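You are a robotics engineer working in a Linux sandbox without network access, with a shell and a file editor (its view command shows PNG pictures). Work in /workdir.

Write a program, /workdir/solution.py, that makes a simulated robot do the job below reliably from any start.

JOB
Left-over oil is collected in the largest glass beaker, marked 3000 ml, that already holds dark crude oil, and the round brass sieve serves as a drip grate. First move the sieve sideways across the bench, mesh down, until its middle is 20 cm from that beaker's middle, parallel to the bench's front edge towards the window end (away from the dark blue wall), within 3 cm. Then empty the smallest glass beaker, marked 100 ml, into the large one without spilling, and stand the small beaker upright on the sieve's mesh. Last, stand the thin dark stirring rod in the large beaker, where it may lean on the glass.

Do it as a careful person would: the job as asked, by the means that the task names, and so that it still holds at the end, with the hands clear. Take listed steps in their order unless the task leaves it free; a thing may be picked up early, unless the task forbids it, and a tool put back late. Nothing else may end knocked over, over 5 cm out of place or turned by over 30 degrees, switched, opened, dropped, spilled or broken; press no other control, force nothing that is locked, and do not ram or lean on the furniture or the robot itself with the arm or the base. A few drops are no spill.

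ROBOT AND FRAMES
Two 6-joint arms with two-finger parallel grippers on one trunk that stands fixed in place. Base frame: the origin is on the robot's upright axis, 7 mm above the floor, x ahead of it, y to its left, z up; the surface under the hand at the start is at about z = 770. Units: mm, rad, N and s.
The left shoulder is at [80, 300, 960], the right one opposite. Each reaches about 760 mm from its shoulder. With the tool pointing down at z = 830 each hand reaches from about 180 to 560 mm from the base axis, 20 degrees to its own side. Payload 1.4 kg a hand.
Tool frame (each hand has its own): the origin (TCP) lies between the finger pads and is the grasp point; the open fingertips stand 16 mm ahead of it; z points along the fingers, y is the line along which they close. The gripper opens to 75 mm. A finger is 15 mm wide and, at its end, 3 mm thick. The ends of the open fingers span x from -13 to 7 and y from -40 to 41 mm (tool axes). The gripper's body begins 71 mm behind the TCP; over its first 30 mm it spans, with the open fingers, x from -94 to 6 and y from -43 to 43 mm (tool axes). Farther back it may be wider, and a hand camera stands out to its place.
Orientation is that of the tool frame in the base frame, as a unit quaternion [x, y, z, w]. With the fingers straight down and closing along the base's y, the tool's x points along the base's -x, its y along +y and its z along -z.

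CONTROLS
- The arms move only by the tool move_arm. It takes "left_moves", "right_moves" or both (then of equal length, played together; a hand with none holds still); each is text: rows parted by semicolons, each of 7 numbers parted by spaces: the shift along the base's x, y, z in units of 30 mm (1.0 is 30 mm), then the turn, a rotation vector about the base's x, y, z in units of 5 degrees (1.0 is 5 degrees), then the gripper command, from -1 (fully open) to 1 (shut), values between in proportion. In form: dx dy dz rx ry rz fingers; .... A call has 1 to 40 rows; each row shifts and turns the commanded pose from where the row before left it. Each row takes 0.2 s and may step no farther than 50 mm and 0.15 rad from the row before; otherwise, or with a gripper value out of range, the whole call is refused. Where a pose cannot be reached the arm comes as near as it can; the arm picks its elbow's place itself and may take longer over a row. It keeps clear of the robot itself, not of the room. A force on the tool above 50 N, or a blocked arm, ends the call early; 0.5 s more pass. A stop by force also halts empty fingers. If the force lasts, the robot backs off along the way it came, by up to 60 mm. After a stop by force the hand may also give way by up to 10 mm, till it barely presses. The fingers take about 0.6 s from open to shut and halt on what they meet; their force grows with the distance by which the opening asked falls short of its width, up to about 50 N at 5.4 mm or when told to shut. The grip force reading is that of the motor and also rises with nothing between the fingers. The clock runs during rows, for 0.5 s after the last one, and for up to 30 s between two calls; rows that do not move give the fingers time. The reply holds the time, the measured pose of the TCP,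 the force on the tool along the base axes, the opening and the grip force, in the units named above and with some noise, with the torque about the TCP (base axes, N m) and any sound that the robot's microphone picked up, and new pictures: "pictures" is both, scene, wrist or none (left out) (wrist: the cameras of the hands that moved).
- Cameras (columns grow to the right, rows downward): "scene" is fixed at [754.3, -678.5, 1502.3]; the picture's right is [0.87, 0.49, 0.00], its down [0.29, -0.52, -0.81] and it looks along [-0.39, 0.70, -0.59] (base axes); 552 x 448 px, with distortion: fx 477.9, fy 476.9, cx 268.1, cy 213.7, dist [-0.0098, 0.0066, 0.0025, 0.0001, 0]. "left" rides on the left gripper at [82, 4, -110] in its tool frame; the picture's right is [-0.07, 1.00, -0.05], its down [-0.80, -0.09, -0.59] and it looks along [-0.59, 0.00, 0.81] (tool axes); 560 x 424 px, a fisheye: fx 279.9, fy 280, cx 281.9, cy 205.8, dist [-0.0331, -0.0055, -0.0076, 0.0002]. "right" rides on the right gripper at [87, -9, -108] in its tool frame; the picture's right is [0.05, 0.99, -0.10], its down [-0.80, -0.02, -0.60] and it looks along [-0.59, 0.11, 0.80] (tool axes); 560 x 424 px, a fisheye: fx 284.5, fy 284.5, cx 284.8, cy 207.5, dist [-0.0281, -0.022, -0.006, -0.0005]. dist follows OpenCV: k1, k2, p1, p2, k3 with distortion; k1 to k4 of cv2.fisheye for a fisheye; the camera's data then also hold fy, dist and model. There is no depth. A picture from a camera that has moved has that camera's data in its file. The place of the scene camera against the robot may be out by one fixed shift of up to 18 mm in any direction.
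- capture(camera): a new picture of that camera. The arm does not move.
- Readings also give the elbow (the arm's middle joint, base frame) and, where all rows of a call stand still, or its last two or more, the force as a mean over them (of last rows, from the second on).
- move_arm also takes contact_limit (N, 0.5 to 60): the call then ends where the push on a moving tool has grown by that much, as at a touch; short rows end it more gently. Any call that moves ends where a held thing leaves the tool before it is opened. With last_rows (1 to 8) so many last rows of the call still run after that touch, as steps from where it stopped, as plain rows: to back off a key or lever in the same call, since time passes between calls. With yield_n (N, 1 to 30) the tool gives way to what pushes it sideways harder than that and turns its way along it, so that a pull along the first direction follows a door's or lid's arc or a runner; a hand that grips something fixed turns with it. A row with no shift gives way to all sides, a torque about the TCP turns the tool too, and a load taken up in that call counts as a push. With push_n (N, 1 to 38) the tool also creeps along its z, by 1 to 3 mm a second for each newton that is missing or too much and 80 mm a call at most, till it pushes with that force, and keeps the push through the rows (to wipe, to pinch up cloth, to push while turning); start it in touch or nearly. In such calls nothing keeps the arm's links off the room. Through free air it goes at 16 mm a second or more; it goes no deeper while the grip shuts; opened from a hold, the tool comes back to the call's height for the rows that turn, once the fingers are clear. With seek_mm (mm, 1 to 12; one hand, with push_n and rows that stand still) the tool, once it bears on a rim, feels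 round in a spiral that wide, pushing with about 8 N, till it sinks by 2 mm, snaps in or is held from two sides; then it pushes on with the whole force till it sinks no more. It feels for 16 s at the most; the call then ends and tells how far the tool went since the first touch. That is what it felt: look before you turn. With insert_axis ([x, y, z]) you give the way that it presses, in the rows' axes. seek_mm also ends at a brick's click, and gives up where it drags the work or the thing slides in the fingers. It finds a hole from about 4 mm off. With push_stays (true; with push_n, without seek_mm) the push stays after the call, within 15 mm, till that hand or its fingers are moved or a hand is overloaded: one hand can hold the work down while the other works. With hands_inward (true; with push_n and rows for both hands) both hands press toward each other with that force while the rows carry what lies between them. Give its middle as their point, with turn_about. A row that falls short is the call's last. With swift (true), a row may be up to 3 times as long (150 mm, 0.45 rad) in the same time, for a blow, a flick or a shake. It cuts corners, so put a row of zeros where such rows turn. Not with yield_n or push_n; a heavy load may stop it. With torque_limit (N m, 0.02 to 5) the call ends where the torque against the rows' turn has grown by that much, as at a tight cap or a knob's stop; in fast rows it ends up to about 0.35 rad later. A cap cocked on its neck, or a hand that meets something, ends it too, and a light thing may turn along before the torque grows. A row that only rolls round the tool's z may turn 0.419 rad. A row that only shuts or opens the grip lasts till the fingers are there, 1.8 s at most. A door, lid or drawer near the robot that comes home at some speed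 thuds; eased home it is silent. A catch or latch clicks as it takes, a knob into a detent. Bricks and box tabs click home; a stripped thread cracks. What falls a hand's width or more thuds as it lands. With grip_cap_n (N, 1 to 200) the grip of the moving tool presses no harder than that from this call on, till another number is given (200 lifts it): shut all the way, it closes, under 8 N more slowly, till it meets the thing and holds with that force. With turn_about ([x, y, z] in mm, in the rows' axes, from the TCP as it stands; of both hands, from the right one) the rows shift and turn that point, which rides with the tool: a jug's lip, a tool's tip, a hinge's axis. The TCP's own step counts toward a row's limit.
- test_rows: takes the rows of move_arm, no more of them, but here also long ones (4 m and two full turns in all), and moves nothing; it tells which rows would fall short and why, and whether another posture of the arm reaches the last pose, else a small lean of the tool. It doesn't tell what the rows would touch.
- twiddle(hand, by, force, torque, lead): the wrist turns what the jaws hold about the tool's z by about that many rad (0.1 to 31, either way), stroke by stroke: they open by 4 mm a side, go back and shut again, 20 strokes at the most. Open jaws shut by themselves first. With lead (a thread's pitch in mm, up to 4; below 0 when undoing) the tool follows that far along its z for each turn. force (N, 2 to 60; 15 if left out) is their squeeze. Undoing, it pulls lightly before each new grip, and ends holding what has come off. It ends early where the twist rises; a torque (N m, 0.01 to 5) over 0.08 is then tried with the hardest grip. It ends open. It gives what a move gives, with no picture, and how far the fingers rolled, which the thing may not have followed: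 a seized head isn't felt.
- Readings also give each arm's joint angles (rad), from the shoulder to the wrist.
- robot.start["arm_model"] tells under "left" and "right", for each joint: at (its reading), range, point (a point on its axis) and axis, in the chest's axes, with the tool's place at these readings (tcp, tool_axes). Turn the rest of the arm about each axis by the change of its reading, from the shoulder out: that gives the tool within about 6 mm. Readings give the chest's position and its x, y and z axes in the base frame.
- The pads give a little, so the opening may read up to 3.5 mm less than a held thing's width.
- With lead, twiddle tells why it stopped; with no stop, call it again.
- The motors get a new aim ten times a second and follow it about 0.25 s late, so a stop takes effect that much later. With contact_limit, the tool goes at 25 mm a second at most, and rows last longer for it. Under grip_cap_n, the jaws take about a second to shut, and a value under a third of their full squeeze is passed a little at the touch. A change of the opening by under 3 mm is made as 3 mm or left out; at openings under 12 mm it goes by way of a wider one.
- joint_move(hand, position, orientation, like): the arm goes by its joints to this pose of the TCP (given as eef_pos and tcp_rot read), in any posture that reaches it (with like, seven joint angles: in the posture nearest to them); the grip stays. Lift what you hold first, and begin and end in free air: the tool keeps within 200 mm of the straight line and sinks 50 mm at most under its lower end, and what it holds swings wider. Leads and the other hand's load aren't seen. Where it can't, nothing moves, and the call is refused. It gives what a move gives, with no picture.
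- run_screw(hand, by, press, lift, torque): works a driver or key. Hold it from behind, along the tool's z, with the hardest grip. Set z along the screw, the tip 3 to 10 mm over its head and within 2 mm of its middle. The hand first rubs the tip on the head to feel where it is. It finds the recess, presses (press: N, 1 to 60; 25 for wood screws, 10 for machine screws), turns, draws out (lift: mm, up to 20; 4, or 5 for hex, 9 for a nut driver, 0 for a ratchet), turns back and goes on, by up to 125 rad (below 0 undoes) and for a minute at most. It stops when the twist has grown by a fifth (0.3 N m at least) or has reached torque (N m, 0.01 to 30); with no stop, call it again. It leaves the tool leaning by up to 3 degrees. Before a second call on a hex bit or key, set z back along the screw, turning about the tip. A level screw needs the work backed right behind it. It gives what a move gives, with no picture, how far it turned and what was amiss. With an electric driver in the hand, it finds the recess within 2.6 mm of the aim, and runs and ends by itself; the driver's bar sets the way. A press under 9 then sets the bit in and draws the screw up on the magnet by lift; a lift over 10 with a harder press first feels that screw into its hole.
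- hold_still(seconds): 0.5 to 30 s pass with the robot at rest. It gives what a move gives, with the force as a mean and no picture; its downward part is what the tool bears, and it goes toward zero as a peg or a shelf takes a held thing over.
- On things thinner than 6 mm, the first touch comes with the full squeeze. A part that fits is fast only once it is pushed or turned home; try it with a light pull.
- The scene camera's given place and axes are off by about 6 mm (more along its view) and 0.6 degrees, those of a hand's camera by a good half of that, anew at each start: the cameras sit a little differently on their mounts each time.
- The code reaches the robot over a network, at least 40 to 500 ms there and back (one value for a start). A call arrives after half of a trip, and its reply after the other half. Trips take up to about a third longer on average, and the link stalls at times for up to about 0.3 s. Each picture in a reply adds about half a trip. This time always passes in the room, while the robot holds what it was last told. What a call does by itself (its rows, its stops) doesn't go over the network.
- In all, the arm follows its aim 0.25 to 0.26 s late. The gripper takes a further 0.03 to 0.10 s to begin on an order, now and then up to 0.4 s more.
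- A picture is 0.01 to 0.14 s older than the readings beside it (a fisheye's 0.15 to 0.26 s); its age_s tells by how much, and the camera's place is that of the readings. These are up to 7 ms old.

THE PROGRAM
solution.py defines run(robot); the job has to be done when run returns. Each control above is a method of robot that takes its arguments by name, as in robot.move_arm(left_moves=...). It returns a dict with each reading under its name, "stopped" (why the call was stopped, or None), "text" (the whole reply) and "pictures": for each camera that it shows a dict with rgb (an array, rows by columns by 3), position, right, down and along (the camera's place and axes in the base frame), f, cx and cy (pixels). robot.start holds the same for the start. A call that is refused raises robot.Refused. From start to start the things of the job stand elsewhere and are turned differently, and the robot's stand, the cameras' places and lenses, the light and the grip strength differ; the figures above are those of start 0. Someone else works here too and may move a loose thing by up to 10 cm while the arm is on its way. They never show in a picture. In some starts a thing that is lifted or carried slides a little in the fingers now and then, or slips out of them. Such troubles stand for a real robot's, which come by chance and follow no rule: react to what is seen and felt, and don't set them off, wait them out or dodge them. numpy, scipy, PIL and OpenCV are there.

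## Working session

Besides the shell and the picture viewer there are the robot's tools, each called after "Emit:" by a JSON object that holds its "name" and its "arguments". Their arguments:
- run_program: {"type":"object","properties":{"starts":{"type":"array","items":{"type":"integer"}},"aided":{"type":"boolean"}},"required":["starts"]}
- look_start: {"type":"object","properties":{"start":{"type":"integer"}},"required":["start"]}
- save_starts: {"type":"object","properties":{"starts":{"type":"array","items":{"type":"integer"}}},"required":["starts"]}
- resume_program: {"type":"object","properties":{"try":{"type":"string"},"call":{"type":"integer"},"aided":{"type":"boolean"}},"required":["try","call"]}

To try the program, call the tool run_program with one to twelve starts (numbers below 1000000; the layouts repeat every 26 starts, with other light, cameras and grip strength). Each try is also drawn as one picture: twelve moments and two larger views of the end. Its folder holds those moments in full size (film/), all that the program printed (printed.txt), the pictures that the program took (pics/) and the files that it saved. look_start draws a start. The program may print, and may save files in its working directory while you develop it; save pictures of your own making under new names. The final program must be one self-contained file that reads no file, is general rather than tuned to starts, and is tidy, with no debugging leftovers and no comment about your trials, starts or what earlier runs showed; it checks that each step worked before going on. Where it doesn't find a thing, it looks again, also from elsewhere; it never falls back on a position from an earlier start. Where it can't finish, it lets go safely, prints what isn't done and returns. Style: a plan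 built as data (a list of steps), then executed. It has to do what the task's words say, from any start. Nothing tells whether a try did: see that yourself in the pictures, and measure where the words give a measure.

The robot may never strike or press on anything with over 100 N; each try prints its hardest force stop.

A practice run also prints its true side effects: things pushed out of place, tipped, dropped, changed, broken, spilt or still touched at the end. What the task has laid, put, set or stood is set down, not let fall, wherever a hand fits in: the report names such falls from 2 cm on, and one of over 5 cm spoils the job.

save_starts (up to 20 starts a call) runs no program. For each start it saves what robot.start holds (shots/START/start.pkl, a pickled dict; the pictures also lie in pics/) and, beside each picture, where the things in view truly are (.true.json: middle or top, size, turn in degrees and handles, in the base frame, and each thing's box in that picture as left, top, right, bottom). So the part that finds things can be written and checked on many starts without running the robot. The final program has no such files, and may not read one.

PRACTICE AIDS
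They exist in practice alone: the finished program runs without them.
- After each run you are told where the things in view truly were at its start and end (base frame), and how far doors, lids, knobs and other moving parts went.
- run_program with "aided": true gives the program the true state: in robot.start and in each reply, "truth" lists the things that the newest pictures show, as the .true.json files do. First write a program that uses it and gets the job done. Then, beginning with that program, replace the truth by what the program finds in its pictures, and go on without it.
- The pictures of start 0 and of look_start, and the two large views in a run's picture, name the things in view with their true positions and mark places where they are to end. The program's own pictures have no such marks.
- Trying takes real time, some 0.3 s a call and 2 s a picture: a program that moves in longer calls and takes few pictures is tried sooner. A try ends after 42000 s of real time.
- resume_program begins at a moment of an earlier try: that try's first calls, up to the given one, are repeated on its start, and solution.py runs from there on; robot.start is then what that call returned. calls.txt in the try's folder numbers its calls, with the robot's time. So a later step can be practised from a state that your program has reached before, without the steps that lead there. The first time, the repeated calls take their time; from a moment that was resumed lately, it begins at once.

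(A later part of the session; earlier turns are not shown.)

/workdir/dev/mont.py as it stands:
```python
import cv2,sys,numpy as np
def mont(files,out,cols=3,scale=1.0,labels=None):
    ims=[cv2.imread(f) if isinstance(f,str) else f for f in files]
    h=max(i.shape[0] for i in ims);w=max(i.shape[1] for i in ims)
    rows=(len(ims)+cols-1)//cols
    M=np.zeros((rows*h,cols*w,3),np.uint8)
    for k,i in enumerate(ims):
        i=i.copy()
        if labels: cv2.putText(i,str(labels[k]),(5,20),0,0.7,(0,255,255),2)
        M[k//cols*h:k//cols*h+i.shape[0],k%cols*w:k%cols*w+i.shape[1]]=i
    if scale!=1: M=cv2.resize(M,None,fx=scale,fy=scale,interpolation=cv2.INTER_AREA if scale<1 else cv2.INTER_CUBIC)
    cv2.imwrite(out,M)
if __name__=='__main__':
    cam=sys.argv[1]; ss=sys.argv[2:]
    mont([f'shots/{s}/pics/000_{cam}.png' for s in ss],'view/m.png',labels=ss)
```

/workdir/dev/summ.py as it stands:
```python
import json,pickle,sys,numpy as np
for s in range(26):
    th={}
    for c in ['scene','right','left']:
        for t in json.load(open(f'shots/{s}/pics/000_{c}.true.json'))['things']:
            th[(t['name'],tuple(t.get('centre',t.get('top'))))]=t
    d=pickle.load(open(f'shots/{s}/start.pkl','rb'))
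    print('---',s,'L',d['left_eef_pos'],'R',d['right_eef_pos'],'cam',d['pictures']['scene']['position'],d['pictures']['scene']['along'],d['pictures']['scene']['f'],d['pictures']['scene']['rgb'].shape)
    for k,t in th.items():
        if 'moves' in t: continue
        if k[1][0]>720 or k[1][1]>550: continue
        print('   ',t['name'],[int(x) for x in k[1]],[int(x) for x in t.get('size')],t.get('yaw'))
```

View /workdir/view/m1.png

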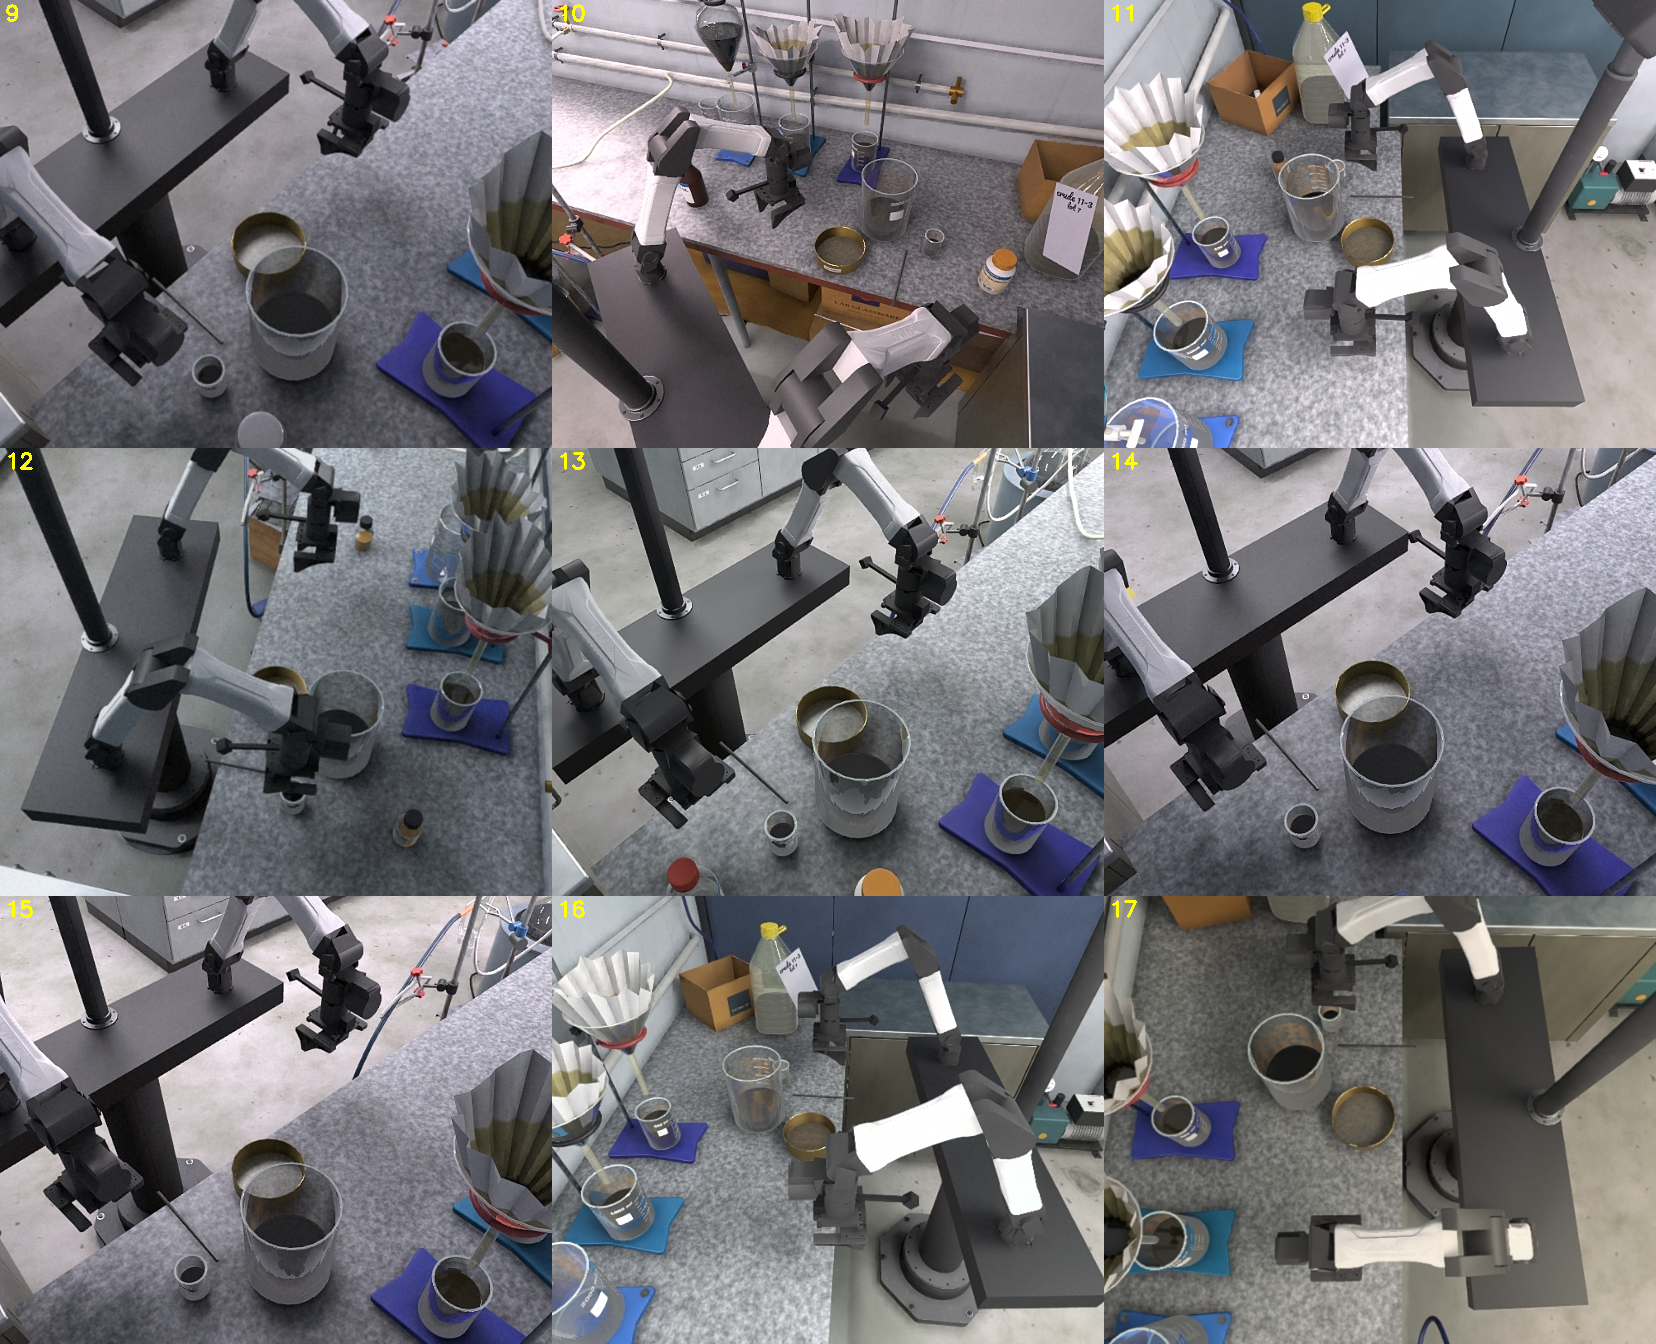

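View /workdir/view/m2.png

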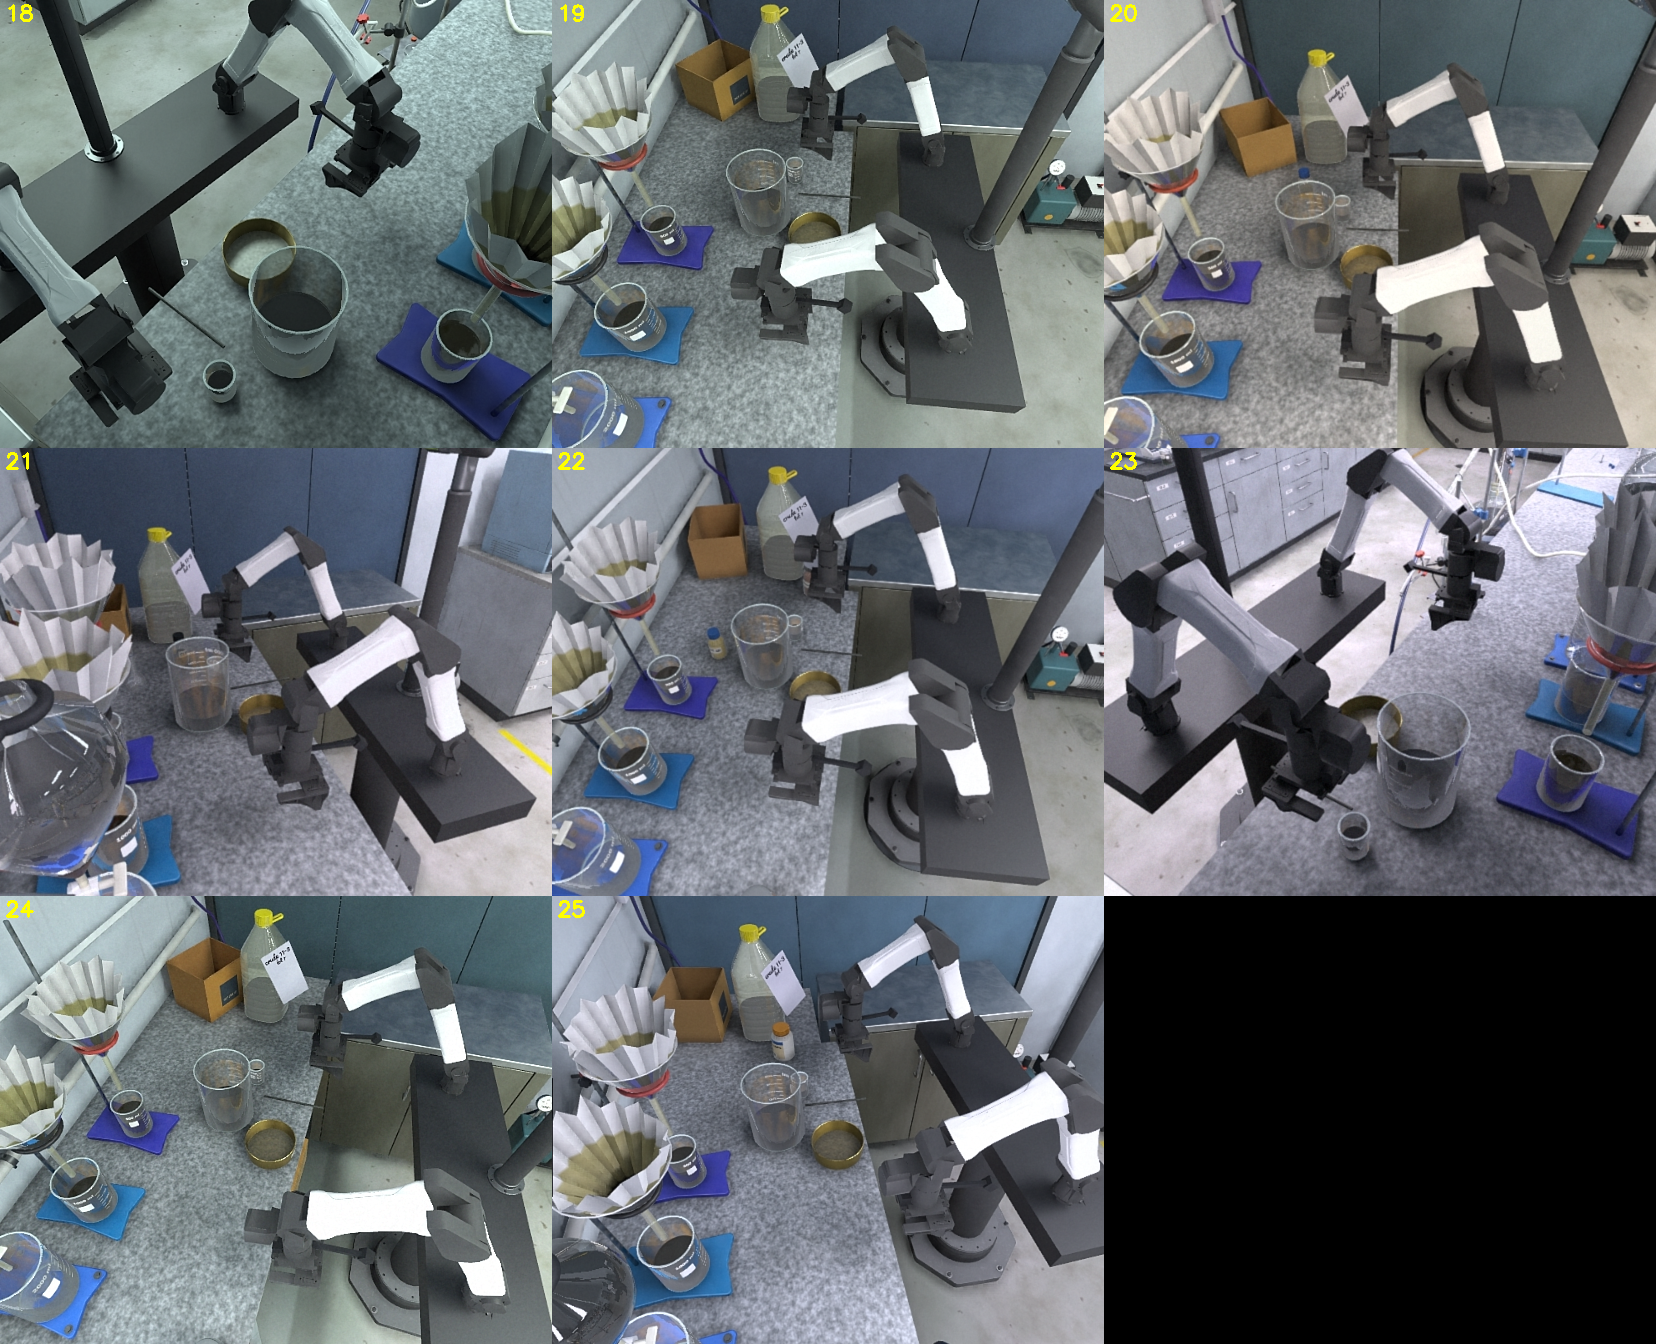

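Emit:
{"name": "save_starts", "arguments": {"starts": [26,27,36,52,62,88,33,50]}}

```text
shots/26: start.pkl, pics/000_scene.true.json, pics/000_right.true.json, pics/000_left.true.json
shots/27: start.pkl, pics/000_scene.true.json, pics/000_right.true.json, pics/000_left.true.json
shots/36: start.pkl, pics/000_scene.true.json, pics/000_right.true.json, pics/000_left.true.json
shots/52: start.pkl, pics/000_scene.true.json, pics/000_right.true.json, pics/000_left.true.json
shots/62: start.pkl, pics/000_scene.true.json, pics/000_right.true.json, pics/000_left.true.json
shots/88: start.pkl, pics/000_scene.true.json, pics/000_right.true.json, pics/000_left.true.json
shots/33: start.pkl, pics/000_scene.true.json, pics/000_right.true.json, pics/000_left.true.json
shots/50: start.pkl, pics/000_scene.true.json, pics/000_right.true.json, pics/000_left.true.json
```

```bash
cd /workdir && python3 dev/mont.py right 1 2 3 7 10 12 17 24 25; sed -i 's/for s in range(26)/for s in map(int,sys.argv[1:])/; s/k\[1\]\[0\]>720/k[1][0]>820/' dev/summ.py; python3 dev/summ.py 0 26 52 10 36 62 88 1 27
```

```text
--- 0 L [396.6, 299.8, 885.1] R [306.2, -300.8, 884.4] cam [ 754.3 -678.5 1502.3] [-0.3924  0.7038 -0.5922] 477.9 (448, 552, 3)
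    test sieve [387, -76, 791] [146, 142, 44] -96.0
    long bench filter stretch [481, 119, 770] [388, 233] -96.0
    glass beaker [451, -320, 804] [50, 50, 70] -180.0
    glass beaker [537, -184, 869] [151, 151, 199] -36.0
    tarry glass rod [344, -257, 773] [7, 6, 194] -96.0
    chemical jar [386, -443, 830] [74, 74, 121] 113.0
    sample bottle [618, 463, 820] [50, 50, 102] -167.0
    glass beaker [814, 383, 877] [128, 128, 184] -76.0
    glass beaker [802, 170, 855] [105, 105, 141] -126.0
--- 26 L [396.6, 299.9, 884.9] R [306.2, -300.9, 884.4] cam [ 582.7  559.8 1699.9] [-0.1913 -0.6242 -0.7575] 417.3 (448, 552, 3)
    test sieve [387, -76, 791] [146, 142, 44] -96.0
    long bench filter stretch [481, 119, 770] [388, 233] -96.0
    glass beaker [451, -320, 804] [50, 50, 70] -180.0
    glass beaker [537, -184, 869] [151, 151, 199] -36.0
    tarry glass rod [344, -257, 773] [7, 6, 194] -96.0
    chemical jar [386, -443, 830] [74, 74, 121] 113.0
    sample bottle [618, 463, 820] [50, 50, 102] -167.0
    glass beaker [814, 383, 877] [128, 128, 184] -76.0
    glass beaker [802, 170, 855] [105, 105, 141] -126.0
--- 52 L [396.3, 298.9, 885.4] R [306.3, -300.5, 884.5] cam [ 358.3  813.2 1966.4] [ 0.005  -0.6485 -0.7612] 552.5 (448, 552, 3)
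    test sieve [387, -76, 791] [146, 142, 44] -96.0
    long bench filter stretch [481, 119, 770] [388, 233] -96.0
    glass beaker [451, -320, 804] [50, 50, 70] -180.0
    glass beaker [537, -184, 869] [151, 151, 199] -36.0
    tarry glass rod [344, -257, 773] [7, 6, 194] -96.0
    chemical jar [386, -443, 830] [74, 74, 121] 113.0
    sample bottle [618, 463, 820] [50, 50, 102] -167.0
    glass beaker [814, 383, 877] [128, 128, 184] -76.0
    glass beaker [802, 170, 855] [105, 105, 141] -126.0
--- 10 L [398.2, 299.3, 885.8] R [397.0, -299.7, 884.2] cam [ 133.8 -440.7 1708.7] [ 0.3698  0.5703 -0.7335] 384.1 (448, 552, 3)
    test sieve [539, 130, 810] [147, 144, 44] -52.0
    long bench filter stretch [468, 337, 787] [393, 236] -52.0
    glass beaker [775, -6, 823] [51, 51, 71] 116.0
    glass beaker [724, 158, 888] [153, 153, 201] 8.0
    tarry glass rod [636, -31, 791] [7, 7, 196] -52.0
--- 36 L [397.6, 298.8, 884.3] R [397.5, -297.8, 884.0] cam [1179.9  -82.  1597. ] [-0.7018  0.2436 -0.6694] 461.8 (448, 552, 3)
    test sieve [539, 130, 810] [147, 144, 44] -52.0
    long bench filter stretch [468, 337, 787] [393, 236] -52.0
    glass beaker [775, -6, 823] [51, 51, 71] 116.0
    glass beaker [724, 158, 888] [153, 153, 201] 8.0
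    tarry glass rod [636, -31, 791] [7, 7, 196] -52.0
--- 62 L [398.1, 298.3, 885.3] R [397.6, -297.7, 884.2] cam [-121.3 -648.8 1878.6] [ 0.4619  0.5936 -0.659 ] 559.9 (448, 552, 3)
    test sieve [539, 130, 810] [147, 144, 44] -52.0
    long bench filter stretch [468, 337, 787] [393, 236] -52.0
    glass beaker [775, -6, 823] [51, 51, 71] 116.0
    glass beaker [724, 158, 888] [153, 153, 201] 8.0
    tarry glass rod [636, -31, 791] [7, 7, 196] -52.0
--- 88 L [398.4, 302.3, 885.4] R [397.5, -300.5, 884.2] cam [ 978.  -253.5 1724.3] [-0.433   0.4297 -0.7924] 514.7 (448, 552, 3)
    test sieve [539, 130, 810] [147, 144, 44] -52.0
    long bench filter stretch [468, 337, 787] [393, 236] -52.0
    glass beaker [775, -6, 823] [51, 51, 71] 116.0
    glass beaker [724, 158, 888] [153, 153, 201] 8.0
    tarry glass rod [636, -31, 791] [7, 7, 196] -52.0
--- 1 L [395.8, 300.5, 887.3] R [398.0, -297.9, 884.2] cam [  79.9  534.5 1807.7] [ 0.3426 -0.5276 -0.7773] 396.2 (448, 552, 3)
    test sieve [435, -6, 851] [154, 150, 46] -78.0
    glass beaker [555, -244, 865] [53, 53, 74] -119.0
    glass beaker [606, -72, 933] [160, 160, 210] -24.0
    tarry glass rod [422, -191, 832] [7, 7, 205] -84.0
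    sample bottle [575, -418, 882] [53, 53, 108] -75.0
    glass beaker [797, 355, 919] [111, 111, 149] -114.0
    middle filter stand [815, 357, 1168] [151, 251, 680] -84.0
--- 27 L [395.9, 298.0, 886.8] R [397.9, -301.8, 884.5] cam [ 209.4  789.5 2122.4] [ 0.1451 -0.556  -0.8184] 529.0 (448, 552, 3)
    test sieve [435, -6, 851] [154, 150, 46] -78.0
    glass beaker [555, -244, 865] [53, 53, 74] -119.0
    glass beaker [606, -72, 933] [160, 160, 210] -24.0
    tarry glass rod [422, -191, 832] [7, 7, 205] -84.0
    sample bottle [575, -418, 882] [53, 53, 108] -75.0
    glass beaker [797, 355, 919] [111, 111, 149] -114.0
    middle filter stand [815, 357, 1168] [151, 251, 680] -84.0
    big oil bottle [657, -606, 1026] [191, 258, 395] -88.0
```

View /workdir/view/m.png

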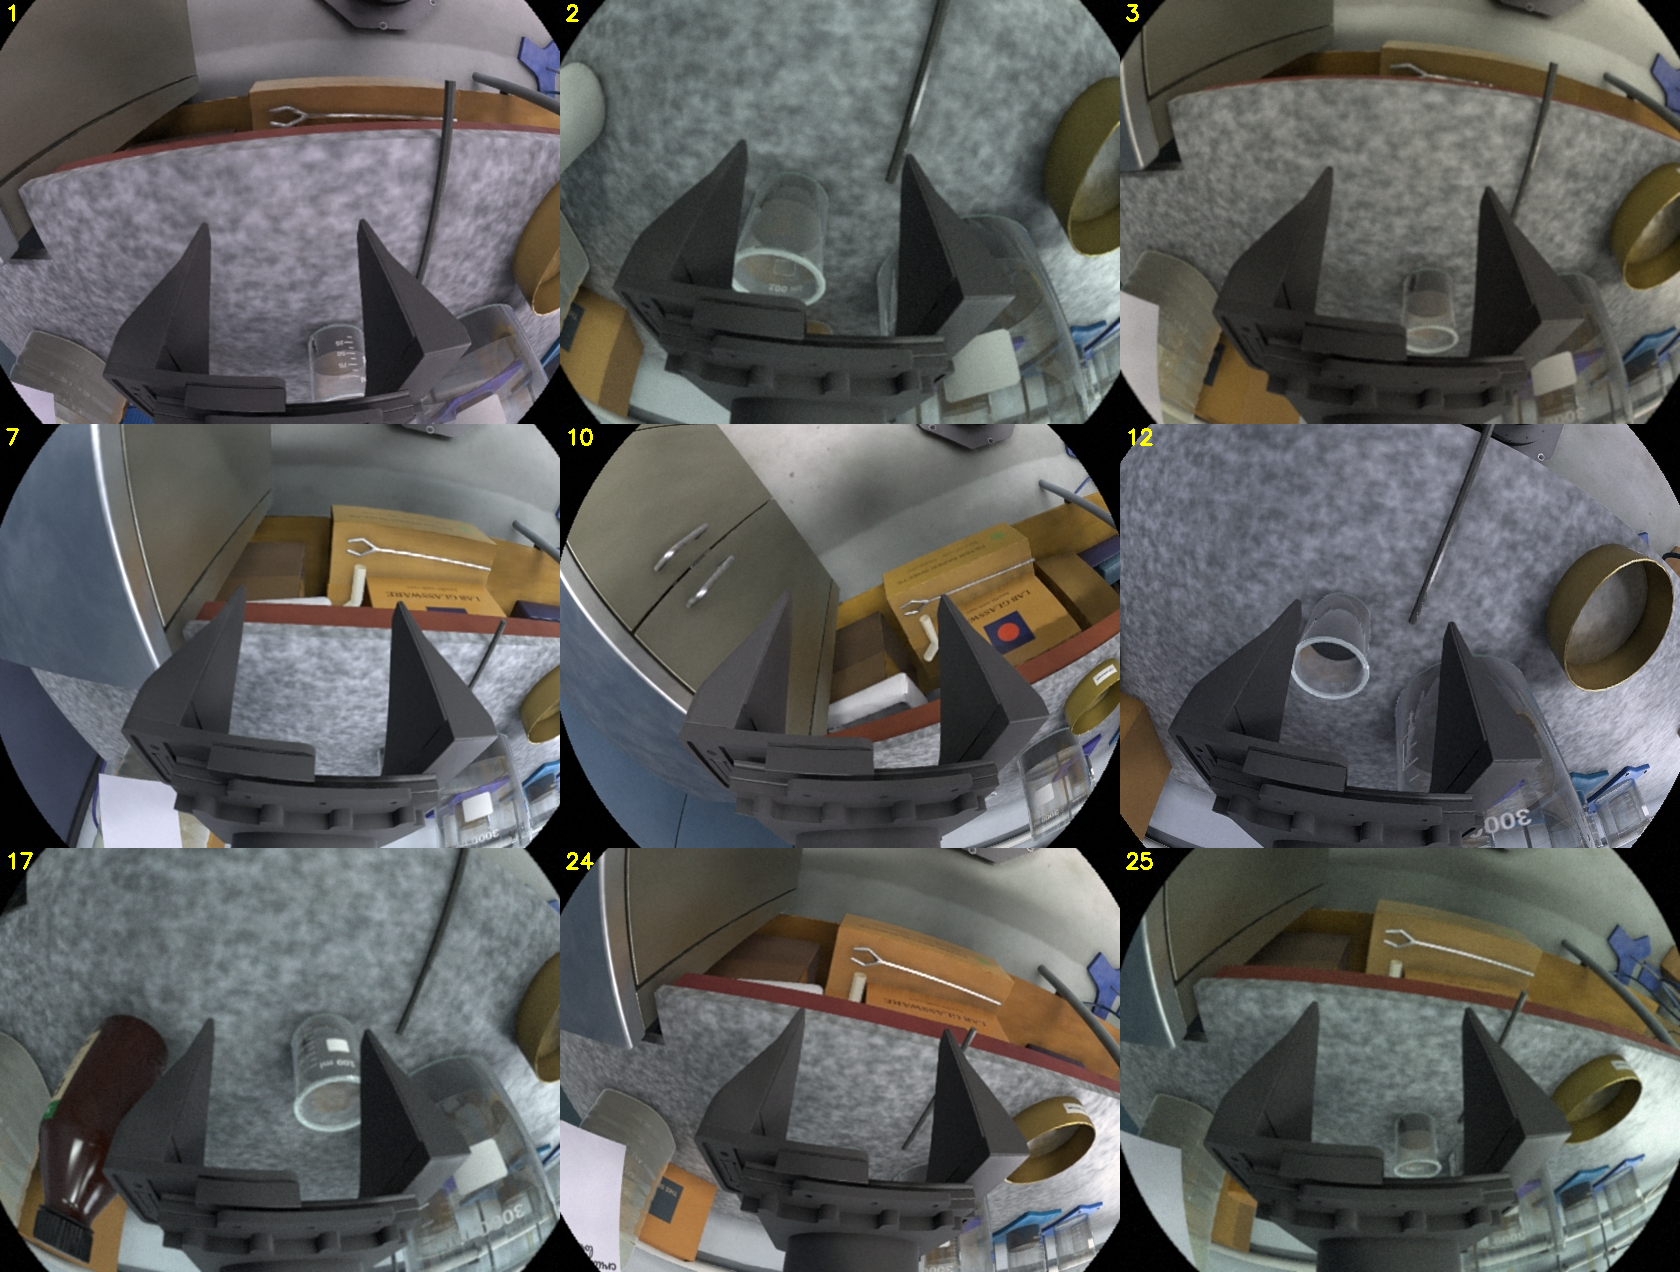

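```bash
cd /workdir && cat > dev/armgeo.py <<'E'
import pickle,numpy as np
for s in [0,1,2,3,4,12,26]:
    d=pickle.load(open(f'shots/{s}/start.pkl','rb'))
    for h in ['left','right']:
        m=d['arm_model'][h]; P=np.array(m['point']);A=np.array(m['axis']);T=np.array(m['tool_axes']);t=np.array(m['tcp'])
        w5=P[6]+A[6]*((P[5]-P[6])@A[6])
        from scipy.spatial.transform import Rotation as Ro
        R=Ro.from_quat(d[h+'_tcp_rot']).as_matrix(); p=np.array(d[h+'_eef_pos']); c=d['pictures'][h]
        print(s,h,np.round([np.linalg.norm(P[3]-P[1]),np.linalg.norm(P[4]-P[3]),np.linalg.norm(w5-P[4])],1),np.round(T@(t-w5),1),np.round(t+d['chest position']-p,1),'cam',np.round(R.T@(c['position']-p),0),np.round(R.T@c['along'],2),c['f'])
E
python3 dev/armgeo.py
cat > solution.py <<'E'
import os, sys, pickle, time
import numpy as np
def show(tag, r, h='right'):
    print(tag, r['time_s'], r['stopped'], r[h+'_eef_pos'], r[h+'_tcp_rot'], r[h+'_contact_force'], r[h+'_grip_width'], r[h+'_joint angles'])
def run(robot):
    print(os.getcwd(), os.listdir('.'), os.path.exists('/workdir/dev'), sys.version, os.cpu_count())
    print([a for a in dir(robot) if not a.startswith('_')])
    log=[robot.start]
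    show('start', robot.start)
    r=robot.move_arm(right_moves='0 0 1 0 0 0 -1;'*5+'0 0 1 0 0 0 -1', pictures='both'); log.append(r)
    show('up180', r); print(r['text']); print(r.keys())
    for k in range(3):
        r=robot.move_arm(right_moves='0 0 0 0 0 0 -1'); show('zero', r)
    for k in range(4):
        r=robot.move_arm(right_moves='0.1 0 0 0 0 0 -1'); show('x+3', r)
    for k in range(4):
        r=robot.move_arm(right_moves='0 0.1 0 0 0 0 -1'); show('y+3', r)
    for k in range(4):
        r=robot.move_arm(right_moves='0 0 -0.1 0 0 0 -1'); show('z-3', r)
    print(robot.test_rows(right_moves='10 0 0 0 0 0 -1')['text'])
    r=robot.move_arm(right_moves=';'.join(['0 0 0.5 0 -1 0 -1']*4), pictures='both'); log.append(r); show('pitch', r)
    r=robot.capture(camera='right'); log.append(r); print(r.keys(), r['text'])
    r=robot.move_arm(right_moves='0 0 0 0 0 0 1', pictures='wrist'); log.append(r); show('shut', r)
    r=robot.move_arm(right_moves='0 0 0 0 0 0 0', pictures='wrist'); log.append(r); show('half', r)
    r=robot.hold_still(seconds=1); show('hold', r)
    pickle.dump(log, open('log.pkl','wb'))
E
```

```text
0 left [264.  252.3  74. ] [ 44.   -0.  166.3] [-0.2 -0.2  0.2] cam [  82.    3. -109.] [-0.59 -0.    0.81] 279.9
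0 right [264.  252.2  74. ] [ 4.400e+01 -1.000e-01  1.663e+02] [-0.1  0.   0.2] cam [  88.  -11. -107.] [-0.59  0.11  0.8 ] 284.5
1 left [264.  252.2  74. ] [ 44.1   0.  166.2] [ 0.1  0.3 -0.1] cam [  81.   10. -108.] [-0.63 -0.    0.78] 307.6
1 right [264.  252.3  74. ] [4.400e+01 1.000e-01 1.663e+02] [ 0.   0.2 -0.1] cam [  88.   -4. -105.] [-0.55  0.01  0.83] 296.9
2 left [263.9 252.3  74. ] [ 44.    0.  166.3] [-0.1 -0.  -0.1] cam [  81.   10. -106.] [-0.62 -0.01  0.79] 297.4
2 right [264.  252.3  74. ] [ 44.   -0.  166.3] [ 0.  -0.2 -0.1] cam [  79.   -5. -106.] [-0.67  0.08  0.74] 299.4
3 left [264.  252.2  74. ] [ 44.    0.  166.3] [ 0.  -0.2  0. ] cam [  79.    4. -105.] [-0.6  -0.09  0.79] 311.9
3 right [264.  252.3  74. ] [ 44.   -0.  166.3] [0.2 0.1 0. ] cam [  78.  -14. -105.] [-0.64  0.08  0.77] 306.7
4 left [264.  252.3  74. ] [ 43.9   0.  166.3] [0.  0.1 0. ] cam [  78.    2. -104.] [-0.63 -0.02  0.78] 300.2
4 right [263.9 252.3  74. ] [ 44.   -0.  166.3] [-0.1 -0.1  0. ] cam [  82.   -6. -108.] [-0.6   0.06  0.8 ] 294.1
12 left [264.  252.3  74. ] [4.400e+01 1.000e-01 1.663e+02] [-0.1 -0.1  0.1] cam [  82.    5. -105.] [-0.62 -0.05  0.78] 297.1
12 right [264.  252.3  73.9] [ 44.    0.  166.3] [ 0.1 -0.2  0. ] cam [  83.   -7. -104.] [-0.6   0.07  0.8 ] 287.2
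26 left [264.  252.3  74.1] [ 44.    0.  166.3] [-0.2  0.   0.2] cam [  77.   12. -105.] [-0.54 -0.05  0.84] 305.5
26 right [264.  252.3  74.1] [ 44.    0.  166.2] [-0.1  0.1  0.2] cam [  89.   -7. -108.] [-0.59  0.07  0.8 ] 291.9
```

Emit:
{"name": "run_program", "arguments": {"starts": [3], "aided": true}}

```text
start 3: the program ran to its end; ended at 19 s after 22 calls; force stops 0; side effects: none; picture: runs/004_start3/film.png
truly, at the start (base frame, mm): test sieve middle [433.0, -21.0, 812.0], turned -85.0 degrees; long bench filter stretch top [489.0, 190.0, 790.0], turned -85.0 degrees; glass beaker middle [565.0, -262.0, 825.0], turned 47.0 degrees; glass beaker middle [603.0, -100.0, 891.0], turned -25.0 degrees; tarry glass rod middle [426.0, -209.0, 793.0], turned -85.0 degrees; chemical jar middle [720.0, -357.0, 851.0], turned 33.0 degrees; glass beaker middle [798.0, 303.0, 877.0], turned -115.0 degrees; middle filter stand middle [815.0, 304.0, 1115.0], turned -85.0 degrees; glass beaker middle [768.0, 517.0, 899.0], turned -65.0 degrees; big oil bottle middle [643.0, -615.0, 979.0], turned -88.0 degrees
truly, at the end (base frame, mm): test sieve middle [433.0, -21.0, 812.0], turned -85.0 degrees; long bench filter stretch top [489.0, 190.0, 790.0], turned -85.0 degrees; glass beaker middle [565.0, -262.0, 825.0], turned 47.0 degrees; glass beaker middle [603.0, -100.0, 891.0], turned -25.0 degrees; tarry glass rod middle [426.0, -209.0, 793.0], turned -85.0 degrees; chemical jar middle [720.0, -357.0, 851.0], turned 33.0 degrees; glass beaker middle [798.0, 303.0, 877.0], turned -115.0 degrees; middle filter stand middle [815.0, 304.0, 1115.0], turned -85.0 degrees; glass beaker middle [768.0, 517.0, 899.0], turned -65.0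 degrees; separating funnel stopcock middle [736.0, 514.0, 1069.0], turned to 0.0 degrees (shut 0.0, open 90.0); big oil bottle middle [643.0, -615.0, 979.0], turned -88.0 degrees
truly, parts that move: separating funnel stopcock turns from 0 (shut) to 90 (open) degrees: 0 at the start, 0 to 0 on the way, 0 at the end
6.2, -303.1, 1009.4] [0.0, 1.0, -0.004, 0.003] [-0.8, -0.5, 0.5] 75.0 [-0.003, 0.438, 0.0, 1.171, 1.527, 1.58, -0.003]
x+3 4.8 None [398.2, -303.0, 1011.8] [0.0, 1.0, -0.004, 0.007] [-4.7, -0.1, -3.2] 75.0 [-0.003, 0.44, 0.0, 1.155, 1.532, 1.58, -0.003]
x+3 5.5 None [400.8, -303.1, 1011.3] [0.0, 1.0, -0.004, 0.01] [-2.5, -0.4, 0.1] 75.0 [-0.005, 0.447, 0.0, 1.148, 1.529, 1.58, -0.003]
x+3 6.3 None [400.7, -303.1, 1011.3] [0.0, 1.0, -0.004, 0.009] [-3.1, -0.3, 0.5] 75.0 [-0.005, 0.447, 0.0, 1.148, 1.529, 1.58, -0.003]
x+3 7.1 None [401.7, -303.0, 1010.2] [0.0, 1.0, -0.004, 0.008] [-4.4, -0.4, -2.7] 75.0 [-0.003, 0.454, 0.0, 1.143, 1.531, 1.58, -0.003]
y+3 7.9 None [402.7, -301.4, 1009.9] [0.0, 1.0, -0.004, 0.008] [-4.9, -0.1, -2.9] 75.0 [0.0, 0.457, 0.0, 1.138, 1.529, 1.58, 0.0]
y+3 8.7 None [402.8, -298.9, 1010.1] [0.0, 1.0, -0.004, 0.008] [-3.8, -1.0, -2.6] 75.0 [0.007, 0.457, 0.0, 1.138, 1.529, 1.58, 0.005]
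y+3 9.5 None [403.7, -296.3, 1010.2] [0.0, 1.0, -0.004, 0.01] [1.5, -1.0, 0.4] 75.0 [0.014, 0.457, 0.0, 1.136, 1.529, 1.58, 0.014]
y+3 10.3 None [403.4, -292.8, 1010.0] [0.0, 1.0, -0.003, 0.01] [1.4, -1.4, -0.3] 75.0 [0.023, 0.457, 0.0, 1.136, 1.529, 1.58, 0.023]
z-3 11.1 None [404.3, -292.5, 1009.7] [0.0, 1.0, -0.003, 0.011] [0.7, 0.0, 1.6] 75.0 [0.023, 0.457, 0.0, 1.136, 1.525, 1.58, 0.023]
z-3 11.9 None [404.1, -292.0, 1005.2] [0.0, 1.0, -0.003, 0.009] [-4.2, -1.0, -3.0] 75.0 [0.024, 0.459, 0.0, 1.155, 1.511, 1.58, 0.024]
z-3 12.7 None [403.8, -292.0, 1001.5] [0.0, 1.0, -0.003, 0.007] [2.5, 0.3, 1.2] 75.0 [0.024, 0.457, 0.0, 1.171, 1.499, 1.58, 0.024]
z-3 13.4 None [404.5, -291.8, 998.0] [0.0, 1.0, -0.003, 0.007] [6.4, -0.5, 3.3] 75.0 [0.024, 0.457, 0.0, 1.185, 1.485, 1.58, 0.024]
right hand would fall short: row 1 (row 1: joint 4 at its end (1 is at the shoulder); short by 276.0 mm and 0.0 rad; no clear posture reaches the last pose from here)
pitch 14.9 None [404.9, -292.0, 1054.1] [0.0, 0.985, -0.002, 0.173] [-1.8, -0.3, -0.4] 75.0 [0.026, 0.164, 0.0, 1.346, 1.283, 1.583, 0.024]
dict_keys(['stopped', 'text', 'taken', 'truth', 'pictures']) taken
shut 16.2 None [404.8, -291.3, 1054.1] [0.0, 0.985, -0.003, 0.174] [0.8, -0.5, -0.2] 0.0 [0.03, 0.164, 0.0, 1.346, 1.283, 1.587, 0.026]
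half 17.3 None [404.8, -291.4, 1054.1] [0.0, 0.985, -0.002, 0.173] [0.6, -0.7, 0.4] 37.9 [0.03, 0.164, 0.0, 1.346, 1.283, 1.587, 0.026]
hold 18.9 None [404.8, -291.4, 1054.1] [0.0, 0.985, -0.002, 0.173] [1.3, -0.1, 0.9] 37.9 [0.03, 0.164, 0.0, 1.346, 1.283, 1.587, 0.026]
```

```bash
cd /workdir && ls -R runs/004_start3 | head -50; head -c 3500 runs/004_start3/printed.txt; cat runs/004_start3/calls.txt | head -5
```

```text
runs/004_start3:
calls.txt
film
film.png
log.pkl
pics
printed.txt
solution.py

runs/004_start3/film:
00_0s.png
01_0s.png
02_2s.png
03_2s.png
04_7s.png
05_7s.png
06_13s.png
07_13s.png
08_15s.png
09_15s.png
10_19s.png
11_19s.png

runs/004_start3/pics:
000_left.json
000_left.png
000_right.json
000_right.png
000_scene.json
000_scene.png
001_right.json
001_right.png
001_scene.json
001_scene.png
020_right.json
020_right.png
020_scene.json
020_scene.png
021_right.json
021_right.png
022_right.json
022_right.png
023_right.json
023_right.png
/workdir/runs/004_start3 ['.link', 'solution.py', 'printed.txt', 'pics'] True 3.13.15 (main, Aug  5 2026, 12:25:43) [GCC 15.3.0] 2
['Refused', 'start']
start 0.0 None [397.3, -303.5, 884.2] [0.001, 1.0, -0.004, 0.001] [-0.3, 0.6, -0.4] 75.0 [-0.005, 0.468, 0.0, 1.628, 1.042, 1.58, -0.003]
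up180 1.6 None [396.3, -302.9, 1009.5] [0.0, 1.0, -0.004, 0.004] [3.9, -1.0, 0.9] 75.0 [-0.003, 0.436, 0.0, 1.171, 1.527, 1.58, -0.003]
time_s: 1.6
left_eef_pos: [396.8, 298.9, 885.6]
left_tcp_rot: [0.003, 1.0, -0.004, 0.001]
left_contact_force: [-0.3, 0.2, -0.9]
left_torque: [-0.05, 0.0, 0.01]
left_grip_width: 75.0
left_finger_force: 0.1
left_joint angles: [0.0, 0.464, 0.0, 1.628, 1.047, 1.562, -0.005]
left_elbow: [198.0, 299.9, 1195.8]
right_eef_pos: [396.3, -302.9, 1009.5]
right_tcp_rot: [0.0, 1.0, -0.004, 0.004]
right_contact_force: [3.9, -1.0, 0.9]
right_torque: [0.02, 0.07, 0.03]
right_grip_width: 75.0
right_finger_force: 0.1
right_joint angles: [-0.003, 0.436, 0.0, 1.171, 1.527, 1.58, -0.003]
right_elbow: [191.9, -300.1, 1198.8]
right hand out of reach, approached as far as the arm can: row 5 (row 5: joint 4 at its end (1 is at the shoulder); short by 23.0 mm and 0.0 rad)
right joints allow a turn about the tool's z of: [2.094, -2.094]
chest position: [-0.0, -0.1, 960.0]
chest axes: [[1.0, 0.0, 0.0], [0.0, 1.0, 0.0], [0.0, 0.0, 1.0]]
dict_keys(['stopped', 'text', 'time_s', 'left_eef_pos', 'left_tcp_rot', 'left_contact_force', 'left_torque', 'left_grip_width', 'left_finger_force', 'left_joint angles', 'left_elbow', 'right_eef_pos', 'right_tcp_rot', 'right_contact_force', 'right_torque', 'right_grip_width', 'right_finger_force', 'right_joint angles', 'right_elbow', 'right hand out of reach, approached as far as the arm can', "right joints allow a turn about the tool's z of", 'chest position', 'chest axes', 'truth', 'pictures'])
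zero 2.4 None [396.2, -303.1, 1009.4] [0.0, 1.0, -0.004, 0.003] [-0.8, -1.0, 0.6] 75.0 [-0.003, 0.438, 0.0, 1.171, 1.527, 1.58, -0.003]
zero 3.2 None [396.2, -303.1, 1009.4] [0.0, 1.0, -0.004, 0.003] [0.2, 0.6, -0.3] 75.0 [-0.003, 0.438, 0.0, 1.171, 1.527, 1.58, -0.003]
zero 4.0 None [396.2, -303.1, 1009.4] [0.0, 1.0, -0.004, 0.003] [-0.8, -0.5, 0.5] 75.0 [-0.003, 0.438, 0.0, 1.171, 1.527, 1.58, -0.003]
x+3 4.8 None [398.2, -303.0, 1011.8] [0.0, 1.0, -0.004, 0.007] [-4.7, -0.1, -3.2] 75.0 [-0.003, 0.44, 0.0, 1.155, 1.532, 1.58, -0.003]
x+3 5.5 None [400.8, -303.1, 1011.3] [0.0, 1.0, -0.004, 0.01] [-2.5, -0.4, 0.1] 75.0 [-0.005, 0.447, 0.0, 1.148, 1.529, 1.58, -0.003]
x+3 6.3 None [400.7, -303.1, 1011.3] [0.0, 1.0, -0.004, 0.009] [-3.1, -0.3, 0.5] 75.0 [-0.005, 0.447, 0.0, 1.148, 1.529, 1.58, -0.003]
x+3 7.1 None [401.7, -303.0, 1010.2] [0.0, 1.0, -0.004, 0.008] [-4.4, -0.4, -2.7] 75.0 [-0.003, 0.454, 0.0, 1.143, 1.531, 1.58, -0.003]
y+3 7.9 None [402.7, -301.4, 1009.9] [0.0, 1.0, -0.004, 0.008] [-4.9, -0.1, -2.9] 75.0 [0.0, 0.457, 0.0, 1.138, 1.529, 1.58, 0.0]
y+3 8.7 None [402.8, -298.9, 1010.1] [0.0, 1.0, -0.004, 0.008] [-3.8, -1.0, -2.6] 75.0 [0.007, 0.457, 0.0, 1.138, 1.529, 1.58, 0.005]
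y+3 9.5 None [403.7, -296.3, 1010.2] [0.0, 1.0, -0.004, 0.01] [1.5, -1.0, 0.4] 75.0 [0.014, 0.457, 0.0, 1.136, 1.529, 1.58, 0.014]
y+3 10.3 None [403.4, -292.8, 1010.0] [0.0, 1.0, -0.003, 0.01] [1.4, -1.4, -0.3] 75.0 [0.023, 0.457, 0.0, 1.136, 1.529, 1.58, 0.023]
z-3 11.1 None [404.3, -292.5, 1009.7] [0.0, 1.0, -0.003, 0.011] [0.7, 0.0, 1.6] 75.0 [0.023, 0.457, 0.0, 1.136, 1.525, 1.58, 0.023]
z-3 11.9 None [404.1, -292.0, 1005.2] [0.0, 1 1.6 s move_arm
2 2.4 s move_arm
3 3.2 s move_arm
4 4.0 s move_arm
5 4.8 s move_arm
```

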